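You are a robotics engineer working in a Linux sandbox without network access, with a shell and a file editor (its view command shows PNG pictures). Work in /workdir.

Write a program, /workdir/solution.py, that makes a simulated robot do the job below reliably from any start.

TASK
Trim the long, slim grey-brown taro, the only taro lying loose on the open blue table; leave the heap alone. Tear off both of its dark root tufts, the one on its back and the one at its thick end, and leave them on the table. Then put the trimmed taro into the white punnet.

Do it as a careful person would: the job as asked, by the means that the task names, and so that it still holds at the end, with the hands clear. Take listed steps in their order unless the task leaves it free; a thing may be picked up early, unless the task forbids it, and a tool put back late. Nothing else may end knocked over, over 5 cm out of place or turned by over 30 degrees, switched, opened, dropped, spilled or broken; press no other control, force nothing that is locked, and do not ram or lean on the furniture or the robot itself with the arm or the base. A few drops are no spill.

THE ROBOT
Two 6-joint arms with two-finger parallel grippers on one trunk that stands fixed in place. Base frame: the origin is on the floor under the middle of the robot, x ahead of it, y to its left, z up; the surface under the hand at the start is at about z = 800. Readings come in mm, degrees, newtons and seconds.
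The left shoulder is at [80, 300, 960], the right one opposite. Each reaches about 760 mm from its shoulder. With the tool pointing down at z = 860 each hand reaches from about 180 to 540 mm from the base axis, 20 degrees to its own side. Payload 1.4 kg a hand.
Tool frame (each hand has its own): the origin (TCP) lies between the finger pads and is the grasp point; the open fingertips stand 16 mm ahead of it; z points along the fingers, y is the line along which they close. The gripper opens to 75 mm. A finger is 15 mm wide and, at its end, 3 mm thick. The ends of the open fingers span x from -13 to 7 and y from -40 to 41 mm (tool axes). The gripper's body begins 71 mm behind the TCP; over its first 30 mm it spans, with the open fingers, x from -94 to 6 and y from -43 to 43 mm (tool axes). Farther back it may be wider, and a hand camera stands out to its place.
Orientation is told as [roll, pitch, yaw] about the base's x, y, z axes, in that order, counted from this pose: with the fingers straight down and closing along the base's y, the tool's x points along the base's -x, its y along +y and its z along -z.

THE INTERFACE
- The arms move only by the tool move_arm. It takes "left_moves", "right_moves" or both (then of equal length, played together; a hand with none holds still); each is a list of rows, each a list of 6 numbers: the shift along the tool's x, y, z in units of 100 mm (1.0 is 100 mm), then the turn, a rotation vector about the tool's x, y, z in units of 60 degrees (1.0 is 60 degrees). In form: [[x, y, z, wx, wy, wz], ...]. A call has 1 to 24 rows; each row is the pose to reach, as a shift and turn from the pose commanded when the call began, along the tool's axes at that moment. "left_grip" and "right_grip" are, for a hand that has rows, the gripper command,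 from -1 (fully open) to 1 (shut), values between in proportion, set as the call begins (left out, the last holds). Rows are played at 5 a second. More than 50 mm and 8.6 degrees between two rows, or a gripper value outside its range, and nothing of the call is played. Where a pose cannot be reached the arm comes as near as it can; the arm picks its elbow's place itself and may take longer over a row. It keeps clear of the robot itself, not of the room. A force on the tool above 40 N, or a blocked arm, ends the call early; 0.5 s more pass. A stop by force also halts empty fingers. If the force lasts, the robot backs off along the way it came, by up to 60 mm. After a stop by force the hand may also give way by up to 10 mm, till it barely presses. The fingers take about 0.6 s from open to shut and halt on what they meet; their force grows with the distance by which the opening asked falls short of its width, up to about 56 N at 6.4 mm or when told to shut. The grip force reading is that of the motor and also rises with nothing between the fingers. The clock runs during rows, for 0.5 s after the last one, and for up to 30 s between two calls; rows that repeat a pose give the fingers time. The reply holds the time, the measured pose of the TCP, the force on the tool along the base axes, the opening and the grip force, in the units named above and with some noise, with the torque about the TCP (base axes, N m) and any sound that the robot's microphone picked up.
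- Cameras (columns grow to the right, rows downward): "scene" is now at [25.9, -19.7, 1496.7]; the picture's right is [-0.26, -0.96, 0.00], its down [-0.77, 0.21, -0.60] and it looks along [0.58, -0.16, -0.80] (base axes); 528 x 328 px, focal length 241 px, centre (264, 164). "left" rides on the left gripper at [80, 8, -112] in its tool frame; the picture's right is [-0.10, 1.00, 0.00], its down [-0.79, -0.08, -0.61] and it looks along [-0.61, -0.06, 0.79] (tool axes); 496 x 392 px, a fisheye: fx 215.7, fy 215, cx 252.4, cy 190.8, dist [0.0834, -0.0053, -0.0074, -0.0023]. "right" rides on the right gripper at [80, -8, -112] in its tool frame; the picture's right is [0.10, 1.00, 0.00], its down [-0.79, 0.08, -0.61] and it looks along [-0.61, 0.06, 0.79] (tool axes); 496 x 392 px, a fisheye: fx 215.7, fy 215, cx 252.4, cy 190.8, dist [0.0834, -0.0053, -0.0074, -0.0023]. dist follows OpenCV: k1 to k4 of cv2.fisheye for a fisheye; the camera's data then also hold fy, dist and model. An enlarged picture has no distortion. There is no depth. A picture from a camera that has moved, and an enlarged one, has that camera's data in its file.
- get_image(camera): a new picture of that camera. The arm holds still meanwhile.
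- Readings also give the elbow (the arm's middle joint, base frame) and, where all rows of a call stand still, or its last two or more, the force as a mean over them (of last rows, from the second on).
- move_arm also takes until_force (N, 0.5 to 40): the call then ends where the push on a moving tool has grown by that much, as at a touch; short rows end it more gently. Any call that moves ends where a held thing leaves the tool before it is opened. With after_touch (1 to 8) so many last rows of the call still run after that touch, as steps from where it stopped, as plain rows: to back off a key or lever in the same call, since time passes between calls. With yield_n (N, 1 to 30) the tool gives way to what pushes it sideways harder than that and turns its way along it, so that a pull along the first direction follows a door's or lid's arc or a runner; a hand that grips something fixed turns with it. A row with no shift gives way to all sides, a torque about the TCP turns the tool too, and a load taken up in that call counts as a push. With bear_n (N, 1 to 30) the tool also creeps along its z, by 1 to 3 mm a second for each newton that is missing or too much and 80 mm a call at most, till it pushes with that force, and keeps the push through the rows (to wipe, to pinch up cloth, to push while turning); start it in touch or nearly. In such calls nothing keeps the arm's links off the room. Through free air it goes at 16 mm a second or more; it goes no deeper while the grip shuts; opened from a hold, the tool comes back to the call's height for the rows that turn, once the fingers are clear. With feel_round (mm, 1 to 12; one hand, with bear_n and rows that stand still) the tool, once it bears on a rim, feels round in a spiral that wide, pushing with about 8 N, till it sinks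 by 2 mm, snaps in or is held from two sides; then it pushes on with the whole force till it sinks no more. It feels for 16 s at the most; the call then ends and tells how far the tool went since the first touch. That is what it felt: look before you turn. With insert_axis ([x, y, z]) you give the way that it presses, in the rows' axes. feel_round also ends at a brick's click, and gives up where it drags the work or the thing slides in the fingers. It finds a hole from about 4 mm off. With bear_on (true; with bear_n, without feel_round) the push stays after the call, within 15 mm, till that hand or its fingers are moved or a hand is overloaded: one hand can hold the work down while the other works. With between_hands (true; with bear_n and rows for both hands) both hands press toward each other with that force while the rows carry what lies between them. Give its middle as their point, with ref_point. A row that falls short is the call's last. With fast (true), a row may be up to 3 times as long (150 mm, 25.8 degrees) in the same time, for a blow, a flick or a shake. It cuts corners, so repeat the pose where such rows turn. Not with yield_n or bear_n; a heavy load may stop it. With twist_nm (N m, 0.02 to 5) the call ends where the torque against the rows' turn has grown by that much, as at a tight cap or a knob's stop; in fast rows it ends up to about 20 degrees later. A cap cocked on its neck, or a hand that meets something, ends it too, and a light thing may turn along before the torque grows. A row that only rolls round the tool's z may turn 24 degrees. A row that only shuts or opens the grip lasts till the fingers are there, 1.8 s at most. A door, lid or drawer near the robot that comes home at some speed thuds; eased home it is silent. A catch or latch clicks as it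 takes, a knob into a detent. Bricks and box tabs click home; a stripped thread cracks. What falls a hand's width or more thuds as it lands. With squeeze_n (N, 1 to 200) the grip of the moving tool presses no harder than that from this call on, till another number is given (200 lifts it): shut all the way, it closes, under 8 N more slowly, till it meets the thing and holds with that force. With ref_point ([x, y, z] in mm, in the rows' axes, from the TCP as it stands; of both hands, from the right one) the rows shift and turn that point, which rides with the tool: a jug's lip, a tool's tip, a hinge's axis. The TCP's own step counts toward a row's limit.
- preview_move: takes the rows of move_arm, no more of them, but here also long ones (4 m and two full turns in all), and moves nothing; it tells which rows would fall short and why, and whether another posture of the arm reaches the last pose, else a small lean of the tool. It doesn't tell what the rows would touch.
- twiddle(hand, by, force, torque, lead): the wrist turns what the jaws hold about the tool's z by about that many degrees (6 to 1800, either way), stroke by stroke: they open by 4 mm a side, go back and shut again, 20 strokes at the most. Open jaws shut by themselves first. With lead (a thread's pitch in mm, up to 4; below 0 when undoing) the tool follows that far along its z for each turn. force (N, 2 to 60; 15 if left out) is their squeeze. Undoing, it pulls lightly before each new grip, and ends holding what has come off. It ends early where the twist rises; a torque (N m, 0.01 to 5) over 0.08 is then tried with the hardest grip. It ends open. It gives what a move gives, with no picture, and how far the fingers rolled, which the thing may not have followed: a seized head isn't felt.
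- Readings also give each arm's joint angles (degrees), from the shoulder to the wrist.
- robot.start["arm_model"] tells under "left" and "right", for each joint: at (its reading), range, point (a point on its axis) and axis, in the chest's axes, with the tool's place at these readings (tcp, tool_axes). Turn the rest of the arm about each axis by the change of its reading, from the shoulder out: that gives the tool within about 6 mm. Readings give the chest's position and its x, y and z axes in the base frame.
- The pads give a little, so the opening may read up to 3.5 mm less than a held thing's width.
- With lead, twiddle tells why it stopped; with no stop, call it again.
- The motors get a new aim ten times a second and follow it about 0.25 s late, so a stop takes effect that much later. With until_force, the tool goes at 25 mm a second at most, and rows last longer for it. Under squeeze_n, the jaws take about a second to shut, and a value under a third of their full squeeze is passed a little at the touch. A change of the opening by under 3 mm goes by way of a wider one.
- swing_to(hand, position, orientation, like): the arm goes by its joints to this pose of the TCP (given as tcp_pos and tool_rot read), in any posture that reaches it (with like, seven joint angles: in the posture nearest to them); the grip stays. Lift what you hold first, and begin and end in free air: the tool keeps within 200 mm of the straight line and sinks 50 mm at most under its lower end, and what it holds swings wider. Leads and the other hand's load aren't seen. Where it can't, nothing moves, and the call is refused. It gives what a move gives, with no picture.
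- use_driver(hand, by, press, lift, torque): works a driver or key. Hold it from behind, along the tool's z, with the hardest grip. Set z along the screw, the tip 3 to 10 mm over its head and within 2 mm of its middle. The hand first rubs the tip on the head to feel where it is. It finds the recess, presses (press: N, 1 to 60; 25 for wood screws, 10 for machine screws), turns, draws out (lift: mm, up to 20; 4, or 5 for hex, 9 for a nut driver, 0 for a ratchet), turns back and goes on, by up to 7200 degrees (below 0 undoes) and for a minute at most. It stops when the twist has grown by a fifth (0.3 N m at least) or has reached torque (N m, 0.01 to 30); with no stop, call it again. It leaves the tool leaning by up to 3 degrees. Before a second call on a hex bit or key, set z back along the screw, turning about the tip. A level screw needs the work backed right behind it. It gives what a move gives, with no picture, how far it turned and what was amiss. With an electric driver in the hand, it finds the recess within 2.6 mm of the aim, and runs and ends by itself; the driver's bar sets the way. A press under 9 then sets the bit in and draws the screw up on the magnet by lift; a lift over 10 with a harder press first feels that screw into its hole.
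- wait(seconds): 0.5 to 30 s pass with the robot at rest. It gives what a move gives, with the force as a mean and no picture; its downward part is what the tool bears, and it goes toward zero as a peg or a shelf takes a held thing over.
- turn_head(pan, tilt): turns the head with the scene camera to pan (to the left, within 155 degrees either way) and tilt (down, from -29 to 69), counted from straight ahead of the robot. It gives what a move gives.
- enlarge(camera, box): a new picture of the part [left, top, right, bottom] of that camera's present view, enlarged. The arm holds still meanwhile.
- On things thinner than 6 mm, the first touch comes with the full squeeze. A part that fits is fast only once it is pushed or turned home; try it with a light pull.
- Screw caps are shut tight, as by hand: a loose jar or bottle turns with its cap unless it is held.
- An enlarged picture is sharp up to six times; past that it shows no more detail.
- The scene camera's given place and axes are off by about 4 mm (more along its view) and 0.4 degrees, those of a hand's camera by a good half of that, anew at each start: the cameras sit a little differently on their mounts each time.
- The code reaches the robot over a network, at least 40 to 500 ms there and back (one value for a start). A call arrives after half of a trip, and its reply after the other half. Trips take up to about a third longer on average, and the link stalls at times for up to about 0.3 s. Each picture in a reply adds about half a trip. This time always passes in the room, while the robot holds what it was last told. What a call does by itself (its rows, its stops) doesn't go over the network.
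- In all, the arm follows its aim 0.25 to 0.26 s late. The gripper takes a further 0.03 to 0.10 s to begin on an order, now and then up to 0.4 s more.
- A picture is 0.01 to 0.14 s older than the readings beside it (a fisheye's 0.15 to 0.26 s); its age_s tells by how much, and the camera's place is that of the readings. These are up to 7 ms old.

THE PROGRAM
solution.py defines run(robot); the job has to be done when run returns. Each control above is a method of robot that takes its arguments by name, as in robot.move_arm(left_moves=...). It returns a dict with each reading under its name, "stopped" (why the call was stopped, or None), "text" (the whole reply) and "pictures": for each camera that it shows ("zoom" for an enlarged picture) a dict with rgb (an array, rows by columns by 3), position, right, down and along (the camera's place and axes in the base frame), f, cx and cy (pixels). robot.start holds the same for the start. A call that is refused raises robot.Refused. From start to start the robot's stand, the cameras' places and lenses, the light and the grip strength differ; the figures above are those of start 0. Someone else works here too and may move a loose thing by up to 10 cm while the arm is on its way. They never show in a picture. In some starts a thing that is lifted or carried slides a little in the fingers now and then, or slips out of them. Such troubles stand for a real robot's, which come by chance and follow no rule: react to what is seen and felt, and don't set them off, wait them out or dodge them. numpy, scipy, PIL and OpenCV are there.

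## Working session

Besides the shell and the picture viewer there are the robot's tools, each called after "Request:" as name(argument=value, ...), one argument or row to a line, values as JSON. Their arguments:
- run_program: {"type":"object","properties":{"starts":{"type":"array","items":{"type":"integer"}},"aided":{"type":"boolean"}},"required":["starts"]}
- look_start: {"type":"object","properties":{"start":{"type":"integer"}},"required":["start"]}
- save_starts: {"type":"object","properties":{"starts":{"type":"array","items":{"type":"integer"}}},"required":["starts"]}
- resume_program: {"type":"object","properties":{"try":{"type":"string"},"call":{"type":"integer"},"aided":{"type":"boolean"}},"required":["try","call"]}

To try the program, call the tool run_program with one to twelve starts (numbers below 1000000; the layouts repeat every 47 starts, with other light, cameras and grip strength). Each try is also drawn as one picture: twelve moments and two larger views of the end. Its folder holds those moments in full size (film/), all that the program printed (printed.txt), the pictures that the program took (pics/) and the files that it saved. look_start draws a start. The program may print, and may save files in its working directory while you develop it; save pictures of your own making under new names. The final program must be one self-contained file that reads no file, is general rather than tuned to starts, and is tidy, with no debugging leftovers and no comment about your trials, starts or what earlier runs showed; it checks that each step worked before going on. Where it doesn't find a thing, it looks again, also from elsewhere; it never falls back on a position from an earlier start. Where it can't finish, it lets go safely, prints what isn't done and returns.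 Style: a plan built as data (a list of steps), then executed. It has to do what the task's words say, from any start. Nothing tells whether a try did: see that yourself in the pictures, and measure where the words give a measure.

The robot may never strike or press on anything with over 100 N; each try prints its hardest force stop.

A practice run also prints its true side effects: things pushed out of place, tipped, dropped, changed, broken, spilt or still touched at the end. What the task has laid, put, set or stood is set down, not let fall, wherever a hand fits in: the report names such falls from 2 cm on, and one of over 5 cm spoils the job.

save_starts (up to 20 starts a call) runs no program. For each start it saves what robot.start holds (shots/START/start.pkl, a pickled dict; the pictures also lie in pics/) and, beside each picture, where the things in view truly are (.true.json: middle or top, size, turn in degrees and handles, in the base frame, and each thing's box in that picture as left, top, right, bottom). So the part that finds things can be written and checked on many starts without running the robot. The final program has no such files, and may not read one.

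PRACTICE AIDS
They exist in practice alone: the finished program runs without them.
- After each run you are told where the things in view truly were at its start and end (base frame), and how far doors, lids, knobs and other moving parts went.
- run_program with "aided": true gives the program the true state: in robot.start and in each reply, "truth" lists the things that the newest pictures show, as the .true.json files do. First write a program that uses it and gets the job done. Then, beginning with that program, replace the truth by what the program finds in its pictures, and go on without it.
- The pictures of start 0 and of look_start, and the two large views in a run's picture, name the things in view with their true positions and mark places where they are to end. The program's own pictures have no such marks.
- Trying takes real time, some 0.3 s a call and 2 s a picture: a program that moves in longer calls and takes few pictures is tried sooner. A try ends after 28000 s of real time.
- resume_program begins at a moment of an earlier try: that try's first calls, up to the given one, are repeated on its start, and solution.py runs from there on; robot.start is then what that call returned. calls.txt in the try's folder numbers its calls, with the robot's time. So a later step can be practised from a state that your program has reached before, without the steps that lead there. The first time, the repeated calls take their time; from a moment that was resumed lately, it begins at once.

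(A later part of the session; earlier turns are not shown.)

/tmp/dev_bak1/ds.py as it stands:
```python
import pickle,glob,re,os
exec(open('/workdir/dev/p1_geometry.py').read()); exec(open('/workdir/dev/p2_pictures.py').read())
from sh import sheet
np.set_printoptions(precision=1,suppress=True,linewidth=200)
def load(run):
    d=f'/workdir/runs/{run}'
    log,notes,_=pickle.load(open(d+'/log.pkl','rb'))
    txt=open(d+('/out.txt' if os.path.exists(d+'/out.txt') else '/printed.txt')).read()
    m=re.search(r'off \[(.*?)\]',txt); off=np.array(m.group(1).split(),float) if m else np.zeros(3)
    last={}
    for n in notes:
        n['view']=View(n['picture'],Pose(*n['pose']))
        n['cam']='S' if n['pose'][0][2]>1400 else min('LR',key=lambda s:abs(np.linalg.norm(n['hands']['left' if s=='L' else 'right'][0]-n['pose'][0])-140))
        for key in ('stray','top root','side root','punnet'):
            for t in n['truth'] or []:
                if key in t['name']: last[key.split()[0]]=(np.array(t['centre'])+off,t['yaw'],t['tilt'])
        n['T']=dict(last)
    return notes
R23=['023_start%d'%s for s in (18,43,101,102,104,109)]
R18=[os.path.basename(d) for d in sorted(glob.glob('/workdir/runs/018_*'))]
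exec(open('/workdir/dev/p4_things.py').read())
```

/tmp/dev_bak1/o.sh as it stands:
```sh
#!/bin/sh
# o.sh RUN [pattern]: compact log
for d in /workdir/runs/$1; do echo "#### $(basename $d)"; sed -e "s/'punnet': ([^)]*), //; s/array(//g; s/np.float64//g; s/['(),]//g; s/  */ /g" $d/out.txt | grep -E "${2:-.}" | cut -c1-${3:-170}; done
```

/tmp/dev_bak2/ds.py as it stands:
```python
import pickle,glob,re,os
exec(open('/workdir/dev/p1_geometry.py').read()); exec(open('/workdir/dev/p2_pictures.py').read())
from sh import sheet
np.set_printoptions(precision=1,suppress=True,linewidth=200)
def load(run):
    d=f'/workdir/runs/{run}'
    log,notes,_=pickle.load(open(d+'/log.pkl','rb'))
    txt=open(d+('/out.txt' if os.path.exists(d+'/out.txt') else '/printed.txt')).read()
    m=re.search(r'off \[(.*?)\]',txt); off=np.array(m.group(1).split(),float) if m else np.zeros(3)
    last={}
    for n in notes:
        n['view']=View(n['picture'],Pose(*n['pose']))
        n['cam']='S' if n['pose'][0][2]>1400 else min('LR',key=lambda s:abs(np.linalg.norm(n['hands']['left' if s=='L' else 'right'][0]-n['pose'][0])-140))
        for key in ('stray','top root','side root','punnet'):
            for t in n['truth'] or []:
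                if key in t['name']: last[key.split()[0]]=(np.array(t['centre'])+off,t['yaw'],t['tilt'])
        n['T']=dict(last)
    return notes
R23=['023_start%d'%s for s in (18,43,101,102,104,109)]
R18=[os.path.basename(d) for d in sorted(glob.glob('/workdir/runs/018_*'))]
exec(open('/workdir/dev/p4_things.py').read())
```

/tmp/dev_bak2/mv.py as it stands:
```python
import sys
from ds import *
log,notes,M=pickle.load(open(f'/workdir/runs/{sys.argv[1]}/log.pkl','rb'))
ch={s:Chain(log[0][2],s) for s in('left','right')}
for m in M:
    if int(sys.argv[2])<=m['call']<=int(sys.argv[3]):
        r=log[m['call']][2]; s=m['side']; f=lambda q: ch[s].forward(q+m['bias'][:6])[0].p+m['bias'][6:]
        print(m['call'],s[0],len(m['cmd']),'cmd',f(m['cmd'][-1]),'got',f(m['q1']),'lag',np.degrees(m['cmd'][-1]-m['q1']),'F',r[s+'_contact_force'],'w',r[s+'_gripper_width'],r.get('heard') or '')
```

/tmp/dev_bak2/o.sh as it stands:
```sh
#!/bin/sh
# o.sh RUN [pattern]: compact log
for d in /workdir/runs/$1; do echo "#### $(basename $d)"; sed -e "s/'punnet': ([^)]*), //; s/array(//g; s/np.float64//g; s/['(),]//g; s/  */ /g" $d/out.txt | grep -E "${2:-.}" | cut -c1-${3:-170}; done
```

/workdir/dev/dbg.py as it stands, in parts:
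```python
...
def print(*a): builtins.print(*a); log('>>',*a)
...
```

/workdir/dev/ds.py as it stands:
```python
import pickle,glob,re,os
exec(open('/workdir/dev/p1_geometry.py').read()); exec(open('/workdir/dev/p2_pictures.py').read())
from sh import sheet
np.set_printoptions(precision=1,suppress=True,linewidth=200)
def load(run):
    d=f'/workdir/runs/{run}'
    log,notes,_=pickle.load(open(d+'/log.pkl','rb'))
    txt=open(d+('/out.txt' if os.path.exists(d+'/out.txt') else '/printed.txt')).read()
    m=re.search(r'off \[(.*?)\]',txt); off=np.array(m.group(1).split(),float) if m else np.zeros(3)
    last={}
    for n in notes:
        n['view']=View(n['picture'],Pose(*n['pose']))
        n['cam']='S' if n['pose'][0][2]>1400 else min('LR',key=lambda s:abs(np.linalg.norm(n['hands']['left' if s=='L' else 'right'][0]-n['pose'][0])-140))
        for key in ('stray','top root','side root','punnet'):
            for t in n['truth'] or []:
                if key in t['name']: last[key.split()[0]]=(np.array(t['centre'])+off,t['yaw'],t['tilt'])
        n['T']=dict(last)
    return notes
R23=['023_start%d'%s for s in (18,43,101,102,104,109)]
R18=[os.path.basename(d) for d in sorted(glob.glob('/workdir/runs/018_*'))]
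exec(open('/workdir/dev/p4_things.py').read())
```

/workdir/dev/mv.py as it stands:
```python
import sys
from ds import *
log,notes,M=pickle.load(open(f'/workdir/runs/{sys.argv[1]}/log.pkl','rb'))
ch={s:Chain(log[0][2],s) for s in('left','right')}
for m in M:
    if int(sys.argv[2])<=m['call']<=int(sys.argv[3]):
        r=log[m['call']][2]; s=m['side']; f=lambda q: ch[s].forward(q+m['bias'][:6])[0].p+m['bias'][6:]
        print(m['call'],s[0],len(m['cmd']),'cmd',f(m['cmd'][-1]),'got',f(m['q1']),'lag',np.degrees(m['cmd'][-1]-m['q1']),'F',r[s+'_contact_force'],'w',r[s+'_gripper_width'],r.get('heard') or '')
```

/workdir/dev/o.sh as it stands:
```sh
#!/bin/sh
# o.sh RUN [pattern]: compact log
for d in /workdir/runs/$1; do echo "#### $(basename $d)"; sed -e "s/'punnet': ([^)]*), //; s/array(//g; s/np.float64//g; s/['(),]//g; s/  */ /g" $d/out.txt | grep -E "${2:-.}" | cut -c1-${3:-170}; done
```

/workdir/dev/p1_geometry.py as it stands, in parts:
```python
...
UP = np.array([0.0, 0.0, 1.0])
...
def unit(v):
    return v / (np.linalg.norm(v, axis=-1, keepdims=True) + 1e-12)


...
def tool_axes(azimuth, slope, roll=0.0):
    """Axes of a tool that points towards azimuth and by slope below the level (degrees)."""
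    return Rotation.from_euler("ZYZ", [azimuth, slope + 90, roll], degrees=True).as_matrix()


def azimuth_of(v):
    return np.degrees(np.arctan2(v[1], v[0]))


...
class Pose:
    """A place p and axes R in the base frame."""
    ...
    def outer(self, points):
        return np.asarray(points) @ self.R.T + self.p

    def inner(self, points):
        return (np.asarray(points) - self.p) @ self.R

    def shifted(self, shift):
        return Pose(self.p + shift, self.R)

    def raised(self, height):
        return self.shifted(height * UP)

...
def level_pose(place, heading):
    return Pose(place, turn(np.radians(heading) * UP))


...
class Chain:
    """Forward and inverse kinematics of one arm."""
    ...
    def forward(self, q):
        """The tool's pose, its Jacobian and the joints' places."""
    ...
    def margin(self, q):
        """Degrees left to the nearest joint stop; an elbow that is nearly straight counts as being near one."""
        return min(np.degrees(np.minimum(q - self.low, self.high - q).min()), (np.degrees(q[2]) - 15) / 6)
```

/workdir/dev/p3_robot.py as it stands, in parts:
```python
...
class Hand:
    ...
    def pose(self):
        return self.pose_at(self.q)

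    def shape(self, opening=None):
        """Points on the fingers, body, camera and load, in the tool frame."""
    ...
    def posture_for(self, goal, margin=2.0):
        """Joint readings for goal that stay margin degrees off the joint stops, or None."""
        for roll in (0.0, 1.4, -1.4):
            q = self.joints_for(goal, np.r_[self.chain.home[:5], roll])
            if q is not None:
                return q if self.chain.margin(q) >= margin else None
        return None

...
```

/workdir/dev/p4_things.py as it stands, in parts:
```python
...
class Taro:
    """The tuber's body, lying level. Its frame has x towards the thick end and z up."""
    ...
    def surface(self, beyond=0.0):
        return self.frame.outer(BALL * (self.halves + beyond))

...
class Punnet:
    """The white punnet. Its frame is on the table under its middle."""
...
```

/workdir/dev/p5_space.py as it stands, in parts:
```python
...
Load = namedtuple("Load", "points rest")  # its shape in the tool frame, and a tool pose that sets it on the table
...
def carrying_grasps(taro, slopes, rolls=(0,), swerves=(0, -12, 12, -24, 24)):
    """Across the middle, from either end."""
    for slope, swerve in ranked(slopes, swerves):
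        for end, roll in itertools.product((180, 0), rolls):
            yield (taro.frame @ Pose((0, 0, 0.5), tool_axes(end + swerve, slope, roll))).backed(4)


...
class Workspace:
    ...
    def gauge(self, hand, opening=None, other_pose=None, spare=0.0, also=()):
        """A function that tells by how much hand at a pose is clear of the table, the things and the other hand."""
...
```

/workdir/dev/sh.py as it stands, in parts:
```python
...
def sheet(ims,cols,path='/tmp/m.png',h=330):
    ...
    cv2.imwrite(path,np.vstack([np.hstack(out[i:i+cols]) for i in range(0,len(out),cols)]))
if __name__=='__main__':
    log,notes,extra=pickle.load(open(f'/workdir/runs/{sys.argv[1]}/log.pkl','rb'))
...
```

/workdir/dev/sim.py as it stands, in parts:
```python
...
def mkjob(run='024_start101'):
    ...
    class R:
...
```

```bash
cd /workdir; for d in runs/037_*; do echo -n "$(basename $d) "; awk '/== tear off the /{f=1;printf " ||";next} /^==/{f=0} f' $d/out.txt | grep -E "shut|pop|tug|grip 45|stopped" | sed -e "s/array(//g; s/['(),]//g; s/  */ /g" | awk '/shut/{printf " G%s", $6} /pop/{printf " pop"} /tug/{printf " t%s",$3} /grip 45/{printf " laid"} /stopped/{printf " STOP"}'; echo; done; dev/o.sh '037_start204' '.' 190 | tail -n +8; dev/o.sh '037_start210' '.' 190 | sed -n '8,30p'
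```

```text
037_start200  G22.6 t21.9 pop t20.3 G20.6 laid pop G0.0 G0.0
037_start201  G22.8 pop t21.1 G21.4 laid pop G0.0 G0.0
037_start202  pop G21.8 G21.8 laid pop G0.0 G0.0
037_start203  G23.1 pop t20.4 G20.7 laid pop G20.4 G20.4 laid
037_start204  pop G21.2 G21.2 laid pop G21.5 G21.5 laid
037_start205  pop G20.8 G20.8 laid G21.5 pop t21.5 G21.5 laid
037_start206  pop G20.6 G20.6 laid pop G21.4 G21.4 laid
037_start207  G22.8 t22.1 pop t20.4 G20.7 laid pop G0.0 G0.0
037_start208  G22.9 t22.2 pop t20.4 G20.7 laid pop G21.8 G21.8 laid
037_start209  pop G19.6 G19.6 laid G21.6 pop t21.3 G21.6 laid
037_start210  G22.8 t22.0 t21.4 t20.0 t19.4 pop t19.2 G19.8 STOP STOP pop G19.7 G19.7 laid
037_start211  G22.7 t22.0 t21.4 t20.2 t19.5 pop t19.3 G19.7 laid pop G0.0 G0.0
 [34] taro [555.1 117. 818.8] -96 L [555.7 125.4 822.1] [-93.1 56.3] 36.0 [back [-3.9 -1.3 23.1] end [25.6 12.6 3.4]]
== present the tufts [34] {stray: 557 126 817 -90 17 top: 557 124 845 -90 17 side: 568 91 823 -90 17}
 [35] carry left [483.4 77.7 822. ] [-113.2 56.3]
 [45] taro [480.2 69.8 819.9] -118 L [483.2 77.5 823.3] [-112.6 56.4] 36.0 [back [-2.7 -1.6 23.1] end [24.7 12.8 1.5]]
== tear off the back tuft [45] {stray: 483 78 818 -110 17 top: 483 77 846 -110 17 side: 481 41 823 -110 17}
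 [45] pinch [475.6 65.3 847.8] [59.8 26.9] 0
 [46] right grip 40 -> 40.0 [ 397.5 -303.1 885.7] [-175.8 86.7]
 [54] pop 
 [54] right shut 6.0 -> 21.2 8.2 [476.3 66.2 849. ] [59.4 26.8]
 [55] right shut 6.0 -> 21.2 8.8 [476.3 66.2 849. ] [59.4 26.8]
 [63] right grip 45 -> 45.2 [ 459.6 -101.4 821.8] [60.1 50.2]
== check the back [64] {stray: 483 77 817 -110 17 top: 458 -99 807 -118 0 side: 481 41 823 -110 17}
 [67] taro [479.5 69. 819.1] -118 L [482.6 76.7 822.5] [-112.9 56.3] 35.8 [end [25.5 13.2 2.8]]
 [68] loose [[460.0 -100.0 810.0]]
== present the end tuft [68] {stray: 483 77 817 -110 17 top: 458 -99 807 -118 0 side: 481 41 823 -110 17}
== tear off the end tuft [69] {stray: 483 77 817 -110 17 top: 458 -99 807 -118 0 side: 481 41 823 -110 17}
 [69] pinch [480.6 23.8 821.7] [94.7 40. ] 0
 [70] right grip 40 -> 44.2 [ 451.7 -114.8 875.5] [60.5 50.5]
 [83] pop 
 [83] right shut 6.0 -> 21.5 4.4 [478.8 24.5 821.4] [95.3 40. ]
 [84] right shut 6.0 -> 21.5 4.6 [478.8 24.5 821.4] [95.3 40. ]
 [92] right grip 45 -> 45.5 [ 499.5 -161.8 824.2] [59.6 50.2]
== check the thick end [93] {stray: 483 76 817 -110 17 top: 458 -99 807 -118 0 side: 498 -171 807 -173 88}
 [96] taro [479.5 68.3 819.1] -116 L [482.8 75.9 822.5] [-112.9 56.2] 35.8 []
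 [98] loose [[500.0 -160.0 810.0] [451.0 -102.0 812.0]]
== let go of the taro [98] {stray: 483 76 817 -110 17 top: 458 -99 807 -118 0 side: 498 -171 807 -173 88}
 [99] left grip 70 -> 69.8 [482.4 75.8 822.7] [-113.1 55.9]
== pick the taro up [103] {stray: 483 76 817 -110 17 top: 458 -99 807 -118 0 side: 498 -171 807 -173 88}
 [105] right grip 75 -> 75.0 [ 492.4 -175.6 879.9] [59.6 50.1]
 [116] right shut -> 36.8 50.2 [479.1 66.9 824.6] [67.3 44.8]
== put the taro into the punnet [116] {stray: 483 76 817 -109 17 top: 458 -99 807 -118 0 side: 498 -171 807 -173 88}
 [117] placing [689.5 -82.3 826.5] [11.2 44.8] [682.5 -83.7 800. ]
 [122] right LOOK FAILED [688.6 -82.2 892.8]
 [125] right grip 55 -> 54.8 [692.4 -81.3 826. ] [11.4 44.1]
== check the result [126] {stray: 701 -77 821 -165 17 top: 458 -99 807 -118 0 side: 498 -171 807 -173 88}
 [127] stopped in row 2 right hand: the force on the tool passed its limit at 40 N the readings are from after the stop; the commanded pose is now the measured one
 [127] right grip 75 -> 74.8 [673.7 -88.5 860. ] [ 9.8 50.9]
 [130] left grip 75 -> 74.8 [397.2 298.6 883.5] [-22.7 89.6]
 [138] loose [[496.0 -178.0 812.0] [451.0 -102.0 812.0]]
>> The trimmed taro is in the punnet.
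END {stray: 696 -77 821 -165 17 top: 458 -99 807 -118 0 side: 498 -171 807 -173 88}
 [32] taro [558.3 118.2 818.1] -95 L [557.9 127.7 821.4] [-86.8 56. ] 35.8 [back [-3.5 -1.3 23.8] end [25.5 12.3 5.3]]
== present the tufts [32] {stray: 557 126 817 -90 17 top: 558 124 845 -90 17 side: 568 91 822 -90 17}
 [33] carry left [481.7 79.3 821.5] [-99.7 56. ]
 [43] taro [478.7 68.6 818.3] -107 L [480.6 78. 821.6] [-99.7 55.8] 35.5 [back [-3.2 -0.7 24.5] end [25.9 12.4 3.2]]
== tear off the back tuft [43] {stray: 479 76 817 -102 17 top: 479 74 845 -102 17 side: 482 40 822 -102 17}
 [43] pinch [476.4 63.4 847.6] [72.3 27. ] 0
 [44] right grip 40 -> 40.0 [ 398.3 -307.8 887.9] [-138.3 87.2]
 [51] right shut 6.0 -> 22.8 4.1 [478.7 65.2 848.9] [71.7 26.6]
 [52] tug 22.0 [478.1 63.8 850.7] [-0.5 0.3 -2.0]
 [53] tug 21.4 [477.3 60.5 855.8] [0.5 1.4 -3.7]
 [54] tug 20.0 [476.4 56.9 860.8] [0.5 1.3 -4.9]
 [55] tug 19.4 [475.9 53. 864.1] [1.8 1.9 -6.8]
 [56] pop 
 [56] tug 19.2 [474.3 57.1 899.2] [-1.1 1.0 -2.0]
 [57] right shut 6.0 -> 19.8 8.3 [473.7 57.1 898.9] [71.8 27.6]
 [61] stopped in row 11 right hand: the held thing left the tool; the commanded pose is now the measured one
>> Could not tear off the back tuft: the right hand was stopped: stopped in row 11 right hand: the held thing left the tool; the commanded pose is now the measured one.
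== survey the table [61] {stray: 474 71 819 -102 18 top: 399 -192 807 -61 180 side: 477 34 824 -102 18}
 [64] right grip 40 -> 40.0 [ 459.5 -120.4 822.5] [59.8 50.1]
 [67] right grip 75 -> 75.0 [ 397.4 -301.6 882.8] [-40. 89.6]
 [68] left grip 57 -> 57.2 [476.5 74.1 823.1] [-101.6 54.9]
 [71] left grip 75 -> 75.0 [393.2 304.1 893.4] [104.5 88.8]
 [77] loose []
```

```bash
cd /workdir/dev; python3 mv.py 037_start204 117 130; python3 - <<'E'
import pickle,numpy as np
log,_,M=pickle.load(open('/workdir/runs/037_start204/log.pkl','rb'))
for i in range(121,129):
    n,k,r=log[i]
    if n=='move_arm': print(i,r['time_s'],r['right_tcp_pos'],r['right_tool_rot'],r['right_joint angles'],r['right_elbow'],r['stopped']); print('   ',np.round(k['right_moves'][-1],3), len(k['right_moves']))
print(log[126][2]['text'][:600]);print(log[127][2]['text'][:600])
E
python3 mv.py 037_start210 51 64
```

```text
117 r 3 cmd [480.6  69.3 847.6] got [476.   63.9 832.1] lag [ 0.2 -1.2 -0.7 -0.2 -0.   0. ] F [-3.9, -2.6, -1.9] w 36.8 
118 r 12 cmd [ 564.8 -109.6  900.6] got [ 557.9 -109.1  886.1] lag [-0.3 -0.8 -1.2  0.2  0.2  0.3] F [-1.3, 0.3, -3.1] w 36.8 
121 r 11 cmd [689.5 -84.6 887.7] got [688.6 -82.2 892.8] lag [-0.2  1.4 -1.9  1.1 -0.1 -0.5] F [-16.0, -4.8, -2.2] w 36.8 
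124 r 18 cmd [688.3 -85.8 817. ] got [695.6 -80.4 828. ] lag [-0.1  0.1  0.9  1.3  0.3 -0.3] F [10.6, 4.4, 3.9] w 36.8 
125 r 3 cmd [688.3 -85.8 817. ] got [692.4 -81.3 826. ] lag [-0.2  0.3  0.8  0.5  0.3 -0.2] F [0.2, 1.3, 1.5] w 54.8 
126 r 9 cmd [689.6 -85.1 896.8] got [690.6 -83.2 905.6] lag [-0.1  1.8 -2.3  1.7  0.3  0.1] F [-12.2, -5.0, -1.2] w 54.8 
127 r 3 cmd [689.6 -85.1 896.8] got [673.7 -88.5 860. ] lag [-0.1 -1.  -3.5 -1.1  0.3 -0. ] F [4.1, 1.8, -2.3] w 74.8 
128 r 9 cmd [657.7 -88.9 923.6] got [660.6 -90.9 929.5] lag [ 0.4  2.  -3.2  2.7  0.5  0.5] F [0.5, -0.3, -2.6] w 74.8 
129 r 15 cmd [ 395.2 -300.6  886.4] got [ 405.  -296.5  892.2] lag [-0.2  1.1  0.3  1.7  1.  -0.4] F [1.2, 0.2, -0.1] w 74.8 
130 l 3 cmd [398.2 300.2 886.3] got [397.2 298.6 883.5] lag [-0.2 -0.6  0.1 -0.2  0.1 -0.4] F [0.6, -0.2, 0.2] w 74.8 
121 143.7 [686.7, -72.9, 911.3] [9.8, -49.2, -0.8] [20.6, 65.8, 0.0, 30.9, 33.7, 96.5, 13.9] [304.0, -208.0, 1068.0] None
    [-0.701  0.035  1.069  0.003  0.024 -0.017] 11
124 149.3 [694.3, -70.8, 847.0] [10.3, -50.7, -1.1] [20.6, 67.4, 0.0, 43.2, 18.3, 96.7, 13.6] [306.8, -206.9, 1061.1] None
    [ 0.533 -0.081  0.459  0.008  0.001 -0.003] 18
125 150.8 [691.3, -71.6, 844.7] [9.7, -49.9, -0.6] [20.7, 67.3, 0.0, 43.4, 19.0, 96.7, 13.6] [306.9, -206.9, 1062.1] None
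    [0. 0. 0. 0. 0. 0.] 3
126 153.3 [688.3, -74.0, 924.3] [9.6, -49.9, -0.8] [20.6, 66.5, 0.0, 26.8, 36.5, 96.9, 13.7] [305.0, -208.1, 1064.9] None
    [-0.6    0.079 -0.521  0.002 -0.004  0.007] 9
127 154.5 [673.0, -78.7, 876.6] [6.2, -43.4, 1.7] [20.7, 69.4, 0.0, 28.1, 39.2, 96.8, 13.7] [309.8, -205.9, 1052.9] stopped in row 2 (right hand): the force on the tool passed its limit at 40 N (the readings are from after the stop); the commanded pose is now the measured one
    [0. 0. 0. 0. 0. 0.] 3
128 157.2 [659.0, -81.5, 946.6] [7.3, -45.4, 1.2] [20.9, 60.7, 0.0, 30.1, 43.7, 96.9, 13.8] [294.0, -211.1, 1089.0] None
    [-0.316  0.062 -0.575 -0.003 -0.012  0.003] 9
time_s: 153.3
left_tcp_pos: [401.2, 303.3, 884.9]
left_tool_rot: [1.1, -4.1, -4.3]
left_contact_force: [2.3, 0.0, 0.1]
left_ft_torque: [-0.02, 0.02, -0.02]
left_gripper_width: 69.8
left_gripper_force: 0.1
left_joint angles: [0.4, 23.8, 0.0, 97.0, 55.1, 90.9, -3.9]
left_elbow: [186.1, 299.0, 1202.0]
right_tcp_pos: [688.3, -74.0, 924.3]
right_tool_rot: [9.6, -49.9, -0.8]
right_contact_force: [-12.2, -5.0, -1.2]
right_ft_torque: [0.03, -0.05, 0.0]
right_gripper_width: 54.8
right_gripper_force: 0.0
right_joint angles: [20.6, 66.5, 0.0, 26.8, 36.5, 96.9, 13.7]
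right_elbow: [305.0, -208.1, 1064.9]
r
time_s: 154.5
left_tcp_pos: [400.9, 302.9, 884.6]
left_tool_rot: [1.1, -4.0, -4.3]
left_contact_force: [-0.4, -0.9, 0.4]
left_mean force: [2.84, -0.4, -0.07]
left_ft_torque: [0.01, -0.04, -0.01]
left_gripper_width: 69.8
left_gripper_force: 0.2
left_joint angles: [0.4, 23.8, 0.0, 97.1, 55.1, 90.8, -3.9]
left_elbow: [186.1, 299.0, 1202.0]
right_tcp_pos: [673.0, -78.7, 876.6]
right_tool_rot: [6.2, -43.4, 1.7]
right_contact_force: [4.1, 1.8, -2.3]
right_mean force: [-26.95, -10.44, -5.42]
right_ft_torque: [-0.01, 0.09, -0.01]
right_gripper_width: 74.8
right_gripper_force: 0.1
right_joint angles: [
51 r 3 cmd [477.7  66.  845.1] got [478.7  65.2 848.9] lag [ 0.1  0.5 -0.2 -0.  -0.   0.1] F [-1.5, -1.6, 1.2] w 22.8 
52 r 4 cmd [476.9  64.4 857. ] got [478.1  63.8 850.7] lag [-0.2 -0.7 -0.5  1.3 -0.8  0.9] F [-0.5, 0.3, -2.0] w 22.0 
53 r 4 cmd [476.1  62.8 868.9] got [477.3  60.5 855.8] lag [-0.1 -1.3 -0.6  1.3 -1.3  1. ] F [0.5, 1.4, -3.7] w 21.4 
54 r 4 cmd [475.3  61.2 880.8] got [476.4  56.9 860.8] lag [-0.1 -1.8 -0.5  0.5 -2.   1. ] F [0.5, 1.3, -4.9] w 20.0 
55 r 4 cmd [474.4  59.6 892.7] got [475.9  53.  864.1] lag [-0.1 -2.5 -0.6  0.3 -2.6  1.9] F [1.8, 1.9, -6.8] w 19.4 
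56 r 4 cmd [473.6  57.9 904.5] got [474.3  57.1 899.2] lag [-0.  -0.5 -0.2  0.2 -0.4  0.7] F [-1.1, 1.0, -2.0] w 19.2 pop
57 r 3 cmd [473.6  57.9 904.5] got [473.7  57.1 898.9] lag [-0.  -0.5 -0.1 -0.1 -0.4  0.5] F [0.3, 0.7, -2.0] w 19.8 
58 r 13 cmd [472.4  60.9 855.3] got [474.6  60.7 862.6] lag [ 0.2  0.8  0.   0.1  0.1 -0.3] F [1.4, 0.7, 2.0] w 19.8 
59 r 5 cmd [464.9  26.4 867.3] got [464.9  26.6 860. ] lag [-0.  -1.1  0.5 -0.3 -0.1 -0.2] F [3.5, 2.8, -1.4] w 19.8 
61 r 11 cmd [ 462.3 -122.5  847.6] got [ 458.5 -110.6  841.6] lag [-1.1 -1.  -0.7  2.2  1.4 -1. ] F [1.5, 0.5, -0.3] w 8.6 
62 r 2 cmd [ 461.4 -122.8  840.2] got [ 459.9 -121.2  839.8] lag [-0.1  0.  -0.3  0.3  0.5 -0.1] F [2.5, 1.8, -0.4] w 0.0 
63 r 5 cmd [ 456.8 -121.2  818.2] got [ 459.3 -119.9  823.7] lag [-0.   0.6  0.2  0.   0.2  0.3] F [-2.7, -0.9, 2.5] w 0.0 
64 r 3 cmd [ 456.8 -121.2  818.2] got [ 459.5 -120.4  822.5] lag [0.1 0.4 0.1 0.2 0.3 0.3] F [-0.4, 0.3, 2.2] w 40.0 
```

```bash
cd /workdir/dev; sed -n 1,60p sim.py
```

```text
# offline stand-ins for planning tests
from ds import *
for f in ('p3_robot.py','p5_space.py','p6_job.py'): exec(open('/workdir/dev/'+f).read())
from types import SimpleNamespace as NS
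def mkjob(run='024_start101'):
    log,notes,_=pickle.load(open(f'/workdir/runs/{run}/log.pkl','rb'))
    start=log[0][2]
    class R:
        def __init__(s): s.start=start
        def turn_head(s,**k): pass
        def get_image(s,camera): return start
    J=Job(R()); return J,log,notes
```

```bash
cd /workdir/dev; cat > e19.py <<'E'
from sim import *
import sys
J,log,notes=mkjob('037_start204')
n=[n for n in notes if n['punnet']][-1]; p,R,h=n['punnet']; print(p,azimuth_of(R[:,0]),h)
P=Punnet(Pose(p,R),h); J.space.punnet=P
taro=Taro(level_pose((479,68,820),-116),62,20); J.space.taro=taro
hand=J.right
for slope in (45,38):
  g=next(carrying_grasps(taro,(slope,))); hand.load=Load(g.inner(taro.surface()),g)
  bearing=azimuth_of(P.centre-hand.chain.points[0]); cl=J.space.gauge(hand,55,spare=-3)
  for tip in (0,-5):
    for farther in (10,0,-10,-20):
      out=[]
      for sw in (-18,-8,2,14):
        axes=tool_axes(bearing+sw,slope+tip); pts=hand.load.points@axes.T
        mid=P.centre+farther*unit(axes[:,2]*(1,1,0))-pts.mean(0)*(1,1,0); pose=Pose(mid+(5.5-pts[:,2].min())*UP,axes)
        qs=[hand.posture_for(pose.raised(z),-5) for z in (0,70)]
        w=pose.outer(hand.shape(55)); d=cKDTree(P.walls).query(w)[0]
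        out.append('cl %4.1f wall %4.1f J3 %s m %s'%(min(cl(pose.raised(z)) for z in (0,35,70)),d.min(),[None if q is None else int(np.degrees(q[2])) for q in qs],[None if q is None else int(hand.chain.margin(q)) for q in qs]))
      print(slope,tip,farther,' | '.join(out))
E
python3 e19.py
```

```text
[679.8 -82.3 800. ] 0.9353452324867251 [69.  94.1]
45 0 10 cl  5.5 wall 23.5 J3 [15, None] m [0, None] | cl  5.5 wall 19.1 J3 [29, None] m [2, None] | cl  5.5 wall 14.4 J3 [31, None] m [2, None] | cl  2.2 wall  9.2 J3 [25, None] m [1, None]
45 0 0 cl  5.5 wall 18.0 J3 [35, None] m [3, None] | cl  5.2 wall 12.2 J3 [41, 19] m [4, 0] | cl  0.9 wall  7.9 J3 [42, 23] m [4, 1] | cl -3.4 wall  3.6 J3 [38, None] m [3, None]
45 0 -10 cl  3.8 wall 10.8 J3 [44, 27] m [4, 2] | cl -1.4 wall  5.6 J3 [49, 36] m [5, 3] | cl -3.7 wall  3.3 J3 [50, 38] m [5, 3] | cl -4.1 wall  2.9 J3 [46, 32] m [5, 2]
45 0 -20 cl -3.3 wall  3.7 J3 [51, 39] m [6, 4] | cl -4.1 wall  2.9 J3 [55, 45] m [6, 5] | cl -3.3 wall  3.7 J3 [56, 46] m [6, 5] | cl -3.7 wall  3.3 J3 [53, 42] m [6, 4]
45 -5 10 cl  5.5 wall 19.3 J3 [44, 29] m [4, 2] | cl  5.5 wall 14.1 J3 [48, 37] m [5, 3] | cl  2.9 wall  9.9 J3 [49, 38] m [5, 3] | cl -1.4 wall  5.6 J3 [46, 33] m [5, 3]
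45 -5 0 cl  5.5 wall 13.0 J3 [51, 40] m [6, 4] | cl  1.0 wall  8.0 J3 [55, 46] m [6, 5] | cl -2.9 wall  4.1 J3 [56, 47] m [6, 5] | cl -5.4 wall  1.6 J3 [53, 43] m [6, 4]
45 -5 -10 cl -0.7 wall  6.3 J3 [57, 48] m [7, 5] | cl -4.6 wall  2.4 J3 [60, 52] m [7, 6] | cl -3.3 wall  3.7 J3 [61, 54] m [7, 6] | cl -4.7 wall  2.3 J3 [59, 50] m [7, 5]
45 -5 -20 cl -6.4 wall  0.6 J3 [62, 54] m [7, 6] | cl -5.2 wall  1.8 J3 [66, 58] m [8, 7] | cl -4.1 wall  2.9 J3 [67, 59] m [8, 7] | cl -3.1 wall  3.9 J3 [64, 56] m [8, 6]
38 0 10 cl  5.5 wall 16.1 J3 [49, 39] m [5, 4] | cl  4.7 wall 11.7 J3 [53, 44] m [6, 4] | cl  0.1 wall  7.1 J3 [54, 45] m [6, 5] | cl -3.0 wall  4.0 J3 [51, 42] m [6, 4]
38 0 0 cl  3.4 wall 10.4 J3 [55, 47] m [6, 5] | cl -0.9 wall  6.1 J3 [59, 51] m [7, 6] | cl -4.9 wall  2.1 J3 [60, 52] m [7, 6] | cl -4.5 wall  2.5 J3 [57, 49] m [7, 5]
38 0 -10 cl -2.9 wall  4.1 J3 [61, 53] m [7, 6] | cl -4.4 wall  2.6 J3 [64, 57] m [8, 7] | cl -3.9 wall  3.1 J3 [65, 58] m [8, 7] | cl -4.0 wall  3.0 J3 [62, 55] m [7, 6]
38 0 -20 cl -4.2 wall  2.8 J3 [65, 58] m [8, 7] | cl -5.2 wall  1.8 J3 [69, 63] m [9, 8] | cl -3.5 wall  3.5 J3 [70, 64] m [9, 8] | cl -4.0 wall  3.0 J3 [67, 61] m [8, 7]
38 -5 10 cl  3.2 wall 10.2 J3 [59, 53] m [7, 6] | cl  0.3 wall  7.3 J3 [63, 57] m [8, 7] | cl -4.7 wall  2.3 J3 [64, 58] m [8, 7] | cl -4.6 wall  2.4 J3 [61, 55] m [7, 6]
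38 -5 0 cl -1.3 wall  5.7 J3 [64, 58] m [8, 7] | cl -4.6 wall  2.4 J3 [68, 62] m [8, 7] | cl -4.5 wall  2.5 J3 [68, 63] m [8, 8] | cl -5.0 wall  2.0 J3 [66, 60] m [8, 7]
38 -5 -10 cl -4.9 wall  2.1 J3 [69, 63] m [9, 8] | cl -4.7 wall  2.3 J3 [72, 67] m [9, 8] | cl -4.3 wall  2.7 J3 [73, 68] m [9, 8] | cl -4.6 wall  2.4 J3 [71, 65] m [9, 8]
38 -5 -20 cl -5.1 wall  1.9 J3 [73, 68] m [9, 8] | cl -4.8 wall  2.2 J3 [77, 72] m [10, 9] | cl -4.3 wall  2.7 J3 [77, 73] m [10, 9] | cl -4.3 wall  2.7 J3 [75, 70] m [10, 9]
```

```bash
cd /workdir/dev; cat > e20.py <<'E'
from sim import *
import json,sys
from PIL import Image
def case(run):
    d=f'/workdir/runs/{run}'
    log,notes,M=pickle.load(open(d+'/log.pkl','rb'))
    txt=open(d+'/out.txt').read(); seg=txt[txt.index('== tear off the end'):]
    m=re.search(r'\[(\d+)\] right (?:shut \(.*?\)|grip 0) -> ([\d.]+)',seg); call=int(m.group(1)); w=float(m.group(2))
    gi=max(i for i in range(call) if log[i][0]=='get_image')
    t=log[gi][2]['time_s'] if 'time_s' in log[gi][2] else None
    k=sum(1 for i in range(gi+1) if log[i][0]=='get_image' and log[i][1]['camera']=='right')
    f=sorted(glob.glob(d+'/pics/*_right.png'))
    f=[x for x in f if not x.split('/')[-1].startswith('000')]
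    return log,M,call,w,gi,f,k
if __name__=='__main__':
  for run in ['037_start200']:
    log,M,call,w,gi,f,k=case(run); print(call,w,gi,k,len(f),[x[-13:] for x in f]); print(json.load(open(f[3][:-3]+'json')))
    print([i for i,l in enumerate(log) if l[0]=='get_image' and l[1]['camera']=='right']); print(log[gi][2].keys())
E
python3 e20.py
```

```text
78 0.0 76 9 14 ['004_right.png', '018_right.png', '049_right.png', '051_right.png', '054_right.png', '065_right.png', '081_right.png', '083_right.png', '088_right.png', '113_right.png', '116_right.png', '120_right.png', '125_right.png', '128_right.png']
{'position': [395.6, -91.3, 838.4], 'right': [-0.962, 0.2485, -0.1134], 'down': [-0.1515, -0.1404, 0.9785], 'along': [0.2272, 0.9584, 0.1727], 'f': 215.7, 'cx': 252.4, 'cy': 190.8, 'fy': 215.0, 'dist': [0.0834, -0.0053, -0.0074, -0.0023], 'model': 'fisheye', 'age_s': 0.2}
[4, 18, 44, 46, 48, 57, 70, 72, 76, 97, 100, 103, 107, 110]
dict_keys(['stopped', 'text', 'taken', 'truth'])
```

```bash
cd /workdir/dev; cat >> e20.py <<'E'
E
cat > e21.py <<'E'
from e20 import *
ims=[]
runs=[os.path.basename(d) for p in ('026_*','028_*','029_start11[6-9]','029_start120','030_start117','031_*','037_*') for d in sorted(glob.glob('/workdir/runs/'+p))]
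for run in runs:
    log,M,call,w,gi,f,k=case(run)
    pic=json.load(open(f[k-1][:-3]+'json')); pic['rgb']=np.array(Image.open(f[k-1]).convert('RGB'))
    ch=Chain(log[0][2],'right')
    before=[m for m in M if m['side']=='right' and m['call']<gi][-1]; g=[m for m in M if m['call']==call][0]
    F=lambda q: ch.forward(q+g['bias'][:6])[0].shifted(g['bias'][6:])
    moved=F(before['q1']).inner(F(g['q0']).p); pushed=F(g['q0']).inner(F(g['q1']).p)
    im=pic['rgb'][135:235,205:305].astype(float); im=255*(im/np.percentile(im,98)).clip(0,1)**0.6
    im=cv2.resize(im,None,fx=2,fy=2,interpolation=cv2.INTER_CUBIC)
    ims.append((f"{run[1:3]}/{run[9:]} {'MISS' if w<5 else int(w)} {moved[1]:.1f} {pushed[1]:.1f}",im))
    print(run,w,'moved',moved,'pushed',pushed)
ims.sort(key=lambda a:'MISS' not in a[0])
sheet(ims,8,h=200)
E
python3 e21.py
```

```text
026_start116 20.7 moved [-2.5 -2.8 -0.2] pushed [-0.5 -0.9 -0.2]
026_start117 20.5 moved [-0.9 -0.5 -1.9] pushed [ 0.3  1.2 -0.1]
026_start118 19.4 moved [-0.4  0.1 -1.4] pushed [ 0.8  0.7 -0.4]
026_start119 20.4 moved [-1.4 -0.5 -0.5] pushed [-0.4  1.3  0. ]
026_start120 19.1 moved [ 4.2 -0.5  2.1] pushed [-0.   1.5 -0.2]
026_start121 20.6 moved [-1.4 -2.1 -0.5] pushed [-0.4  0.5  1. ]
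026_start122 20.5 moved [0. 0. 0.] pushed [-0.1 -1.   0.4]
026_start123 20.7 moved [1.2 3.1 0.4] pushed [-2.7 -1.3 -1.3]
026_start124 20.5 moved [-0.5 -1.3 -2.5] pushed [ 0.   0.3 -0.1]
026_start125 20.2 moved [2.5 0.4 1.7] pushed [-0.2  0.9  0. ]
026_start126 18.6 moved [0. 0. 0.] pushed [-0.5  0.1 -0.5]
026_start157 19.1 moved [0. 0. 0.] pushed [ 1.  -0.1 -0.1]
028_start119 19.2 moved [-2.4 -0.6  0.5] pushed [-0.   0.5  0. ]
028_start122 20.9 moved [2.1 0.1 0.4] pushed [-0.   0.1  0. ]
028_start123 20.7 moved [-1.4 -1.9 -2.3] pushed [-0.4 -0.4 -0.6]
029_start116 0.0 moved [0. 0. 0.] pushed [ 4.7  0.1 -0.4]
029_start117 20.5 moved [-1.5  0.2 -2.3] pushed [ 0.3 -0.2 -0.2]
029_start118 18.6 moved [ 1.2  0.4 -1.2] pushed [-0.9 -0.3 -0.2]
029_start119 20.7 moved [-0.9 -0.9  1.5] pushed [-1.  -0.3 -0. ]
029_start120 20.7 moved [0. 0. 0.] pushed [-1.  -0.9  0.2]
030_start117 20.5 moved [0. 0. 0.] pushed [1.5 0.5 1.3]
031_start116 0.0 moved [0.4 1.4 0.8] pushed [ 2.4 -1.7 -1.1]
031_start120 0.0 moved [0.9 1.4 0.8] pushed [ 4.8 -0.7 -2.8]
031_start121 20.6 moved [-1.   0.3 -2.8] pushed [ 0.1  0.1 -0.4]
037_start200 0.0 moved [-0.4 -1.8 -0.7] pushed [-0.1 -1.6  0.7]
037_start201 0.0 moved [-0.7  1.4 -2.1] pushed [-1.8 -2.1 -0.9]
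037_start202 0.0 moved [0. 0. 0.] pushed [-1.1 -2.1  0.8]
037_start203 20.4 moved [1.2 1.1 1.7] pushed [ 0.6 -1.1  1.2]
037_start204 21.5 moved [-1.8  0.  -0.7] pushed [0.3 0.7 0.1]
037_start205 21.5 moved [-0.7 -0.1 -2. ] pushed [-0.4  0.4 -0.5]
037_start206 21.4 moved [ 0.8 -0.  -0.2] pushed [2.6 0.8 0.7]
037_start207 0.0 moved [-0.2 -1.1 -1.6] pushed [2.5 3.4 1.4]
037_start208 21.8 moved [ 0.2  0.8 -0.1] pushed [-2.3 -1.1 -1.1]
037_start209 21.6 moved [-2.4 -1.  -0.4] pushed [0.2 1.6 0.1]
037_start210 19.7 moved [0. 0. 0.] pushed [-0.3 -0.3 -1. ]
037_start211 0.0 moved [-1.3 -1.2 -1.5] pushed [-0.4  0.6 -1.3]
```

View /tmp/m.png

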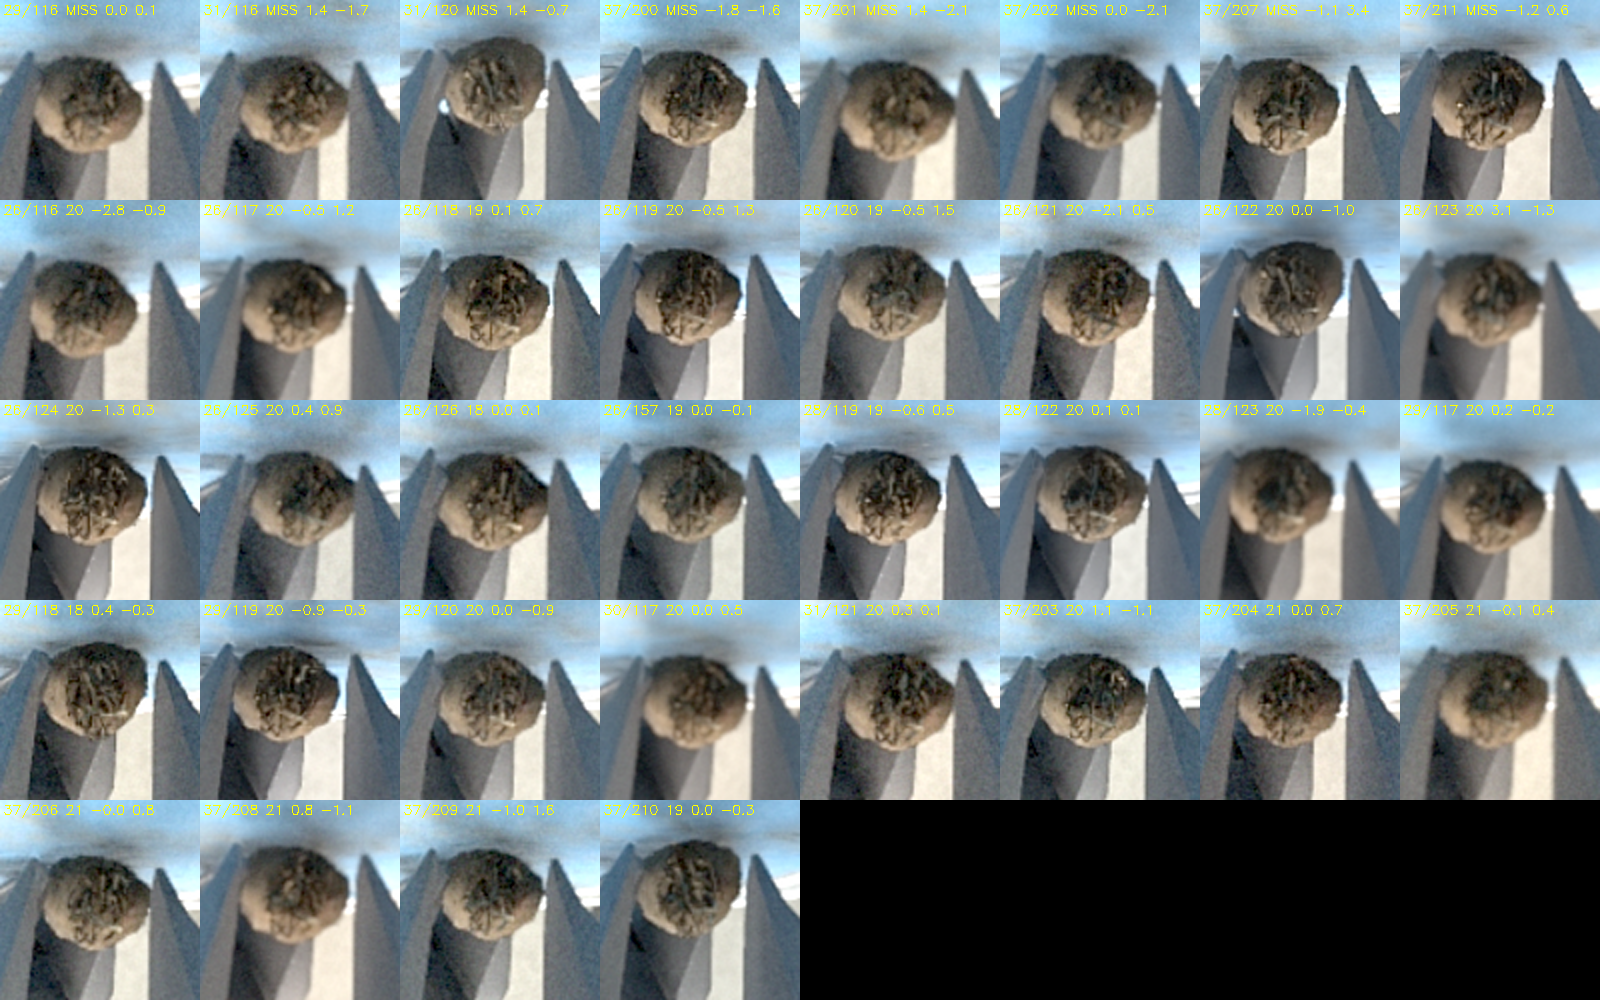

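```bash
cd /workdir; cat > dev/t3.py <<'E'
import numpy as np
SQ=18
def run(robot):
    def show(tag,r):
        T=[(*np.round(t['centre']).astype(int).tolist(),int(t['yaw']),t['tilt']) for t in r.get('truth') or [] if 'side root' in t['name']]
        print(tag,r['right_gripper_width'],r['right_gripper_force'],r.get('heard') or '',*T,end=' | ')
    show('start',robot.start)
    z=[0]*6
    r=robot.move_arm(right_moves=[z]*3,right_grip=1,squeeze_n=SQ); show('grip',r)
    rows=[[0.0436*2.4*k/4,0,-0.09*2.4*k/4,0,0,0] for k in range(1,5)]
    r=robot.move_arm(right_moves=rows); show('tug',r)
E
cp dev/t3.py solution.py; for s in 200 201 202 207 211; do awk '/== tear off the end/{f=1} f' runs/037_start$s/out.txt | grep -m1 "right shut"; done
```

```text
   [78] right shut (6.0,) -> 0.0 43.4 [445.7  21.4 822.1] [103.8  40. ]
   [87] right shut (6.0,) -> 0.0 12.5 [426.4  23.9 824.3] [103.1  39.8]
   [77] right shut (6.0,) -> 0.0 43.4 [429.   66.3 822. ] [103.4  40.1]
   [79] right shut (6.0,) -> 0.0 41.2 [425.4  22.4 817.8] [104.1  40. ]
   [85] right shut (6.0,) -> 0.0 44.2 [462.8 -20.4 825. ] [105.7  40.1]
```

Request:
resume_program(
  try="037_start200",
  call=77,
  aided=true,
)

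```text
start 200: the program ran to its end; ended at 84 s after 2 calls; force stops 0; side effects: long taro is still touched; picture: runs/038_start200/film.png
truly, at the start (base frame, mm): slim grey stray taro middle [507.0, 126.0, 817.0], turned -90.0 degrees; punnet middle [635.0, -80.0, 827.0], turned -90.0 degrees; right work glove middle [470.0, -396.0, 804.0], turned -94.0 degrees; top root tuft middle [508.0, 124.0, 845.0], turned -90.0 degrees; side root tuft middle [519.0, 91.0, 823.0], turned -90.0 degrees; left work glove middle [654.0, -395.0, 804.0], turned -87.0 degrees; mud cake middle [573.0, 513.0, 804.0], turned -80.0 degrees; mud cake middle [467.0, 644.0, 805.0], turned -105.0 degrees; scrubbing brush middle [797.0, 341.0, 842.0], turned -15.0 degrees; hand brush middle [820.0, -360.0, 839.0], turned -86.0 degrees
truly, at the end (base frame, mm): slim grey stray taro middle [434.0, 67.0, 818.0], turned -102.0 degrees; punnet middle [635.0, -80.0, 827.0], turned -90.0 degrees; side root tuft middle [449.0, -10.0, 807.0], turned -166.0 degrees; top root tuft middle [393.0, -118.0, 807.0], turned -102.0 degrees; right work glove middle [470.0, -396.0, 804.0], turned -94.0 degrees; left work glove middle [654.0, -395.0, 804.0], turned -87.0 degrees; scrubbing brush middle [797.0, 341.0, 842.0], turned -15.0 degrees
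start 40.6 0.1  (436, 30, 824, -102, 18) | grip 0.0 19.8 pop (445, 6, 807, -167, 88) | tug 0.0 19.6  (449, -10, 807, -166, 88) |
```

Request:
resume_program(
  try="037_start201",
  call=86,
  aided=true,
)

```text
start 201: the program ran to its end; ended at 104 s after 2 calls; force stops 0; side effects: long taro is still touched; picture: runs/039_start201/film.png
truly, at the start (base frame, mm): slim grey stray taro middle [457.0, 76.0, 817.0], turned -90.0 degrees; punnet middle [585.0, -130.0, 827.0], turned -90.0 degrees; right work glove middle [420.0, -446.0, 804.0], turned -94.0 degrees; mud cake middle [523.0, 463.0, 804.0], turned -80.0 degrees; top root tuft middle [458.0, 74.0, 845.0], turned -90.0 degrees; left work glove middle [604.0, -445.0, 804.0], turned -87.0 degrees; side root tuft middle [469.0, 41.0, 823.0], turned -90.0 degrees; mud cake middle [417.0, 594.0, 805.0], turned -105.0 degrees; scrubbing brush middle [747.0, 291.0, 842.0], turned -15.0 degrees; hand brush middle [770.0, -410.0, 839.0], turned -86.0 degrees
truly, at the end (base frame, mm): slim grey stray taro middle [409.0, 75.0, 817.0], turned -103.0 degrees; punnet middle [585.0, -130.0, 827.0], turned -90.0 degrees; side root tuft middle [429.0, 8.0, 810.0], turned -166.0 degrees; top root tuft middle [340.0, -107.0, 807.0], turned -116.0 degrees; scrubbing brush middle [747.0, 291.0, 842.0], turned -15.0 degrees; mud cake middle [523.0, 463.0, 804.0], turned -80.0 degrees
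start 40.6 0.1  (411, 38, 823, -103, 18) | grip 0.0 13.0 pop (424, 16, 809, -162, 78) | tug 0.0 12.8  (429, 8, 810, -166, 99) |
```

Request:
resume_program(
  try="037_start202",
  call=76,
  aided=true,
)

```text
start 202: the program ran to its end; ended at 82 s after 2 calls; force stops 0; side effects: long taro is still touched; long taro/cap2 is still touched; picture: runs/040_start202/film.png
truly, at the start (base frame, mm): slim grey stray taro middle [507.0, 176.0, 817.0], turned -90.0 degrees; punnet middle [635.0, -30.0, 827.0], turned -90.0 degrees; right work glove middle [470.0, -346.0, 804.0], turned -94.0 degrees; top root tuft middle [508.0, 174.0, 845.0], turned -90.0 degrees; side root tuft middle [519.0, 141.0, 823.0], turned -90.0 degrees; left work glove middle [654.0, -345.0, 804.0], turned -87.0 degrees; mud cake middle [573.0, 563.0, 804.0], turned -80.0 degrees; scrubbing brush middle [797.0, 391.0, 842.0], turned -15.0 degrees; mud cake middle [467.0, 694.0, 805.0], turned -105.0 degrees; hand brush middle [820.0, -310.0, 839.0], turned -86.0 degrees
truly, at the end (base frame, mm): slim grey stray taro middle [426.0, 113.0, 817.0], turned -102.0 degrees; punnet middle [635.0, -30.0, 827.0], turned -90.0 degrees; side root tuft middle [434.0, 68.0, 816.0], turned -112.0 degrees; top root tuft middle [400.0, -64.0, 807.0], turned -99.0 degrees; right work glove middle [470.0, -346.0, 804.0], turned -94.0 degrees
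start 40.6 0.0  (429, 77, 822, -102, 17) | grip 19.8 15.2 pop (432, 77, 816, -105, 12) | tug 18.9 16.4  (434, 68, 816, -112, 7) |
```

Request:
resume_program(
  try="037_start207",
  call=78,
  aided=true,
)

```text
start 207: the program ran to its end; ended at 81 s after 2 calls; force stops 0; side effects: long taro is still touched; long taro/cap2 is still touched; picture: runs/041_start207/film.png
truly, at the start (base frame, mm): slim grey stray taro middle [457.0, 76.0, 817.0], turned -90.0 degrees; punnet middle [585.0, -130.0, 827.0], turned -90.0 degrees; right work glove middle [420.0, -446.0, 804.0], turned -94.0 degrees; mud cake middle [523.0, 463.0, 804.0], turned -80.0 degrees; top root tuft middle [458.0, 74.0, 845.0], turned -90.0 degrees; left work glove middle [604.0, -445.0, 804.0], turned -87.0 degrees; side root tuft middle [469.0, 41.0, 823.0], turned -90.0 degrees; mud cake middle [417.0, 594.0, 805.0], turned -105.0 degrees; scrubbing brush middle [747.0, 291.0, 842.0], turned -15.0 degrees; hand brush middle [770.0, -410.0, 839.0], turned -86.0 degrees; muddy taro middle [804.0, 480.0, 818.0], turned -50.0 degrees
truly, at the end (base frame, mm): slim grey stray taro middle [415.0, 74.0, 817.0], turned -103.0 degrees; punnet middle [585.0, -130.0, 827.0], turned -90.0 degrees; side root tuft middle [420.0, 13.0, 816.0], turned -102.0 degrees; top root tuft middle [353.0, -104.0, 807.0], turned -107.0 degrees; scrubbing brush middle [747.0, 291.0, 842.0], turned -15.0 degrees; mud cake middle [523.0, 463.0, 804.0], turned -80.0 degrees; right work glove middle [420.0, -446.0, 804.0], turned -94.0 degrees
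start 40.6 0.1  (418, 37, 823, -103, 17) | grip 21.2 14.6 pop (415, 35, 816, -102, 12) | tug 21.2 14.7  (420, 13, 816, -102, 13) |
```

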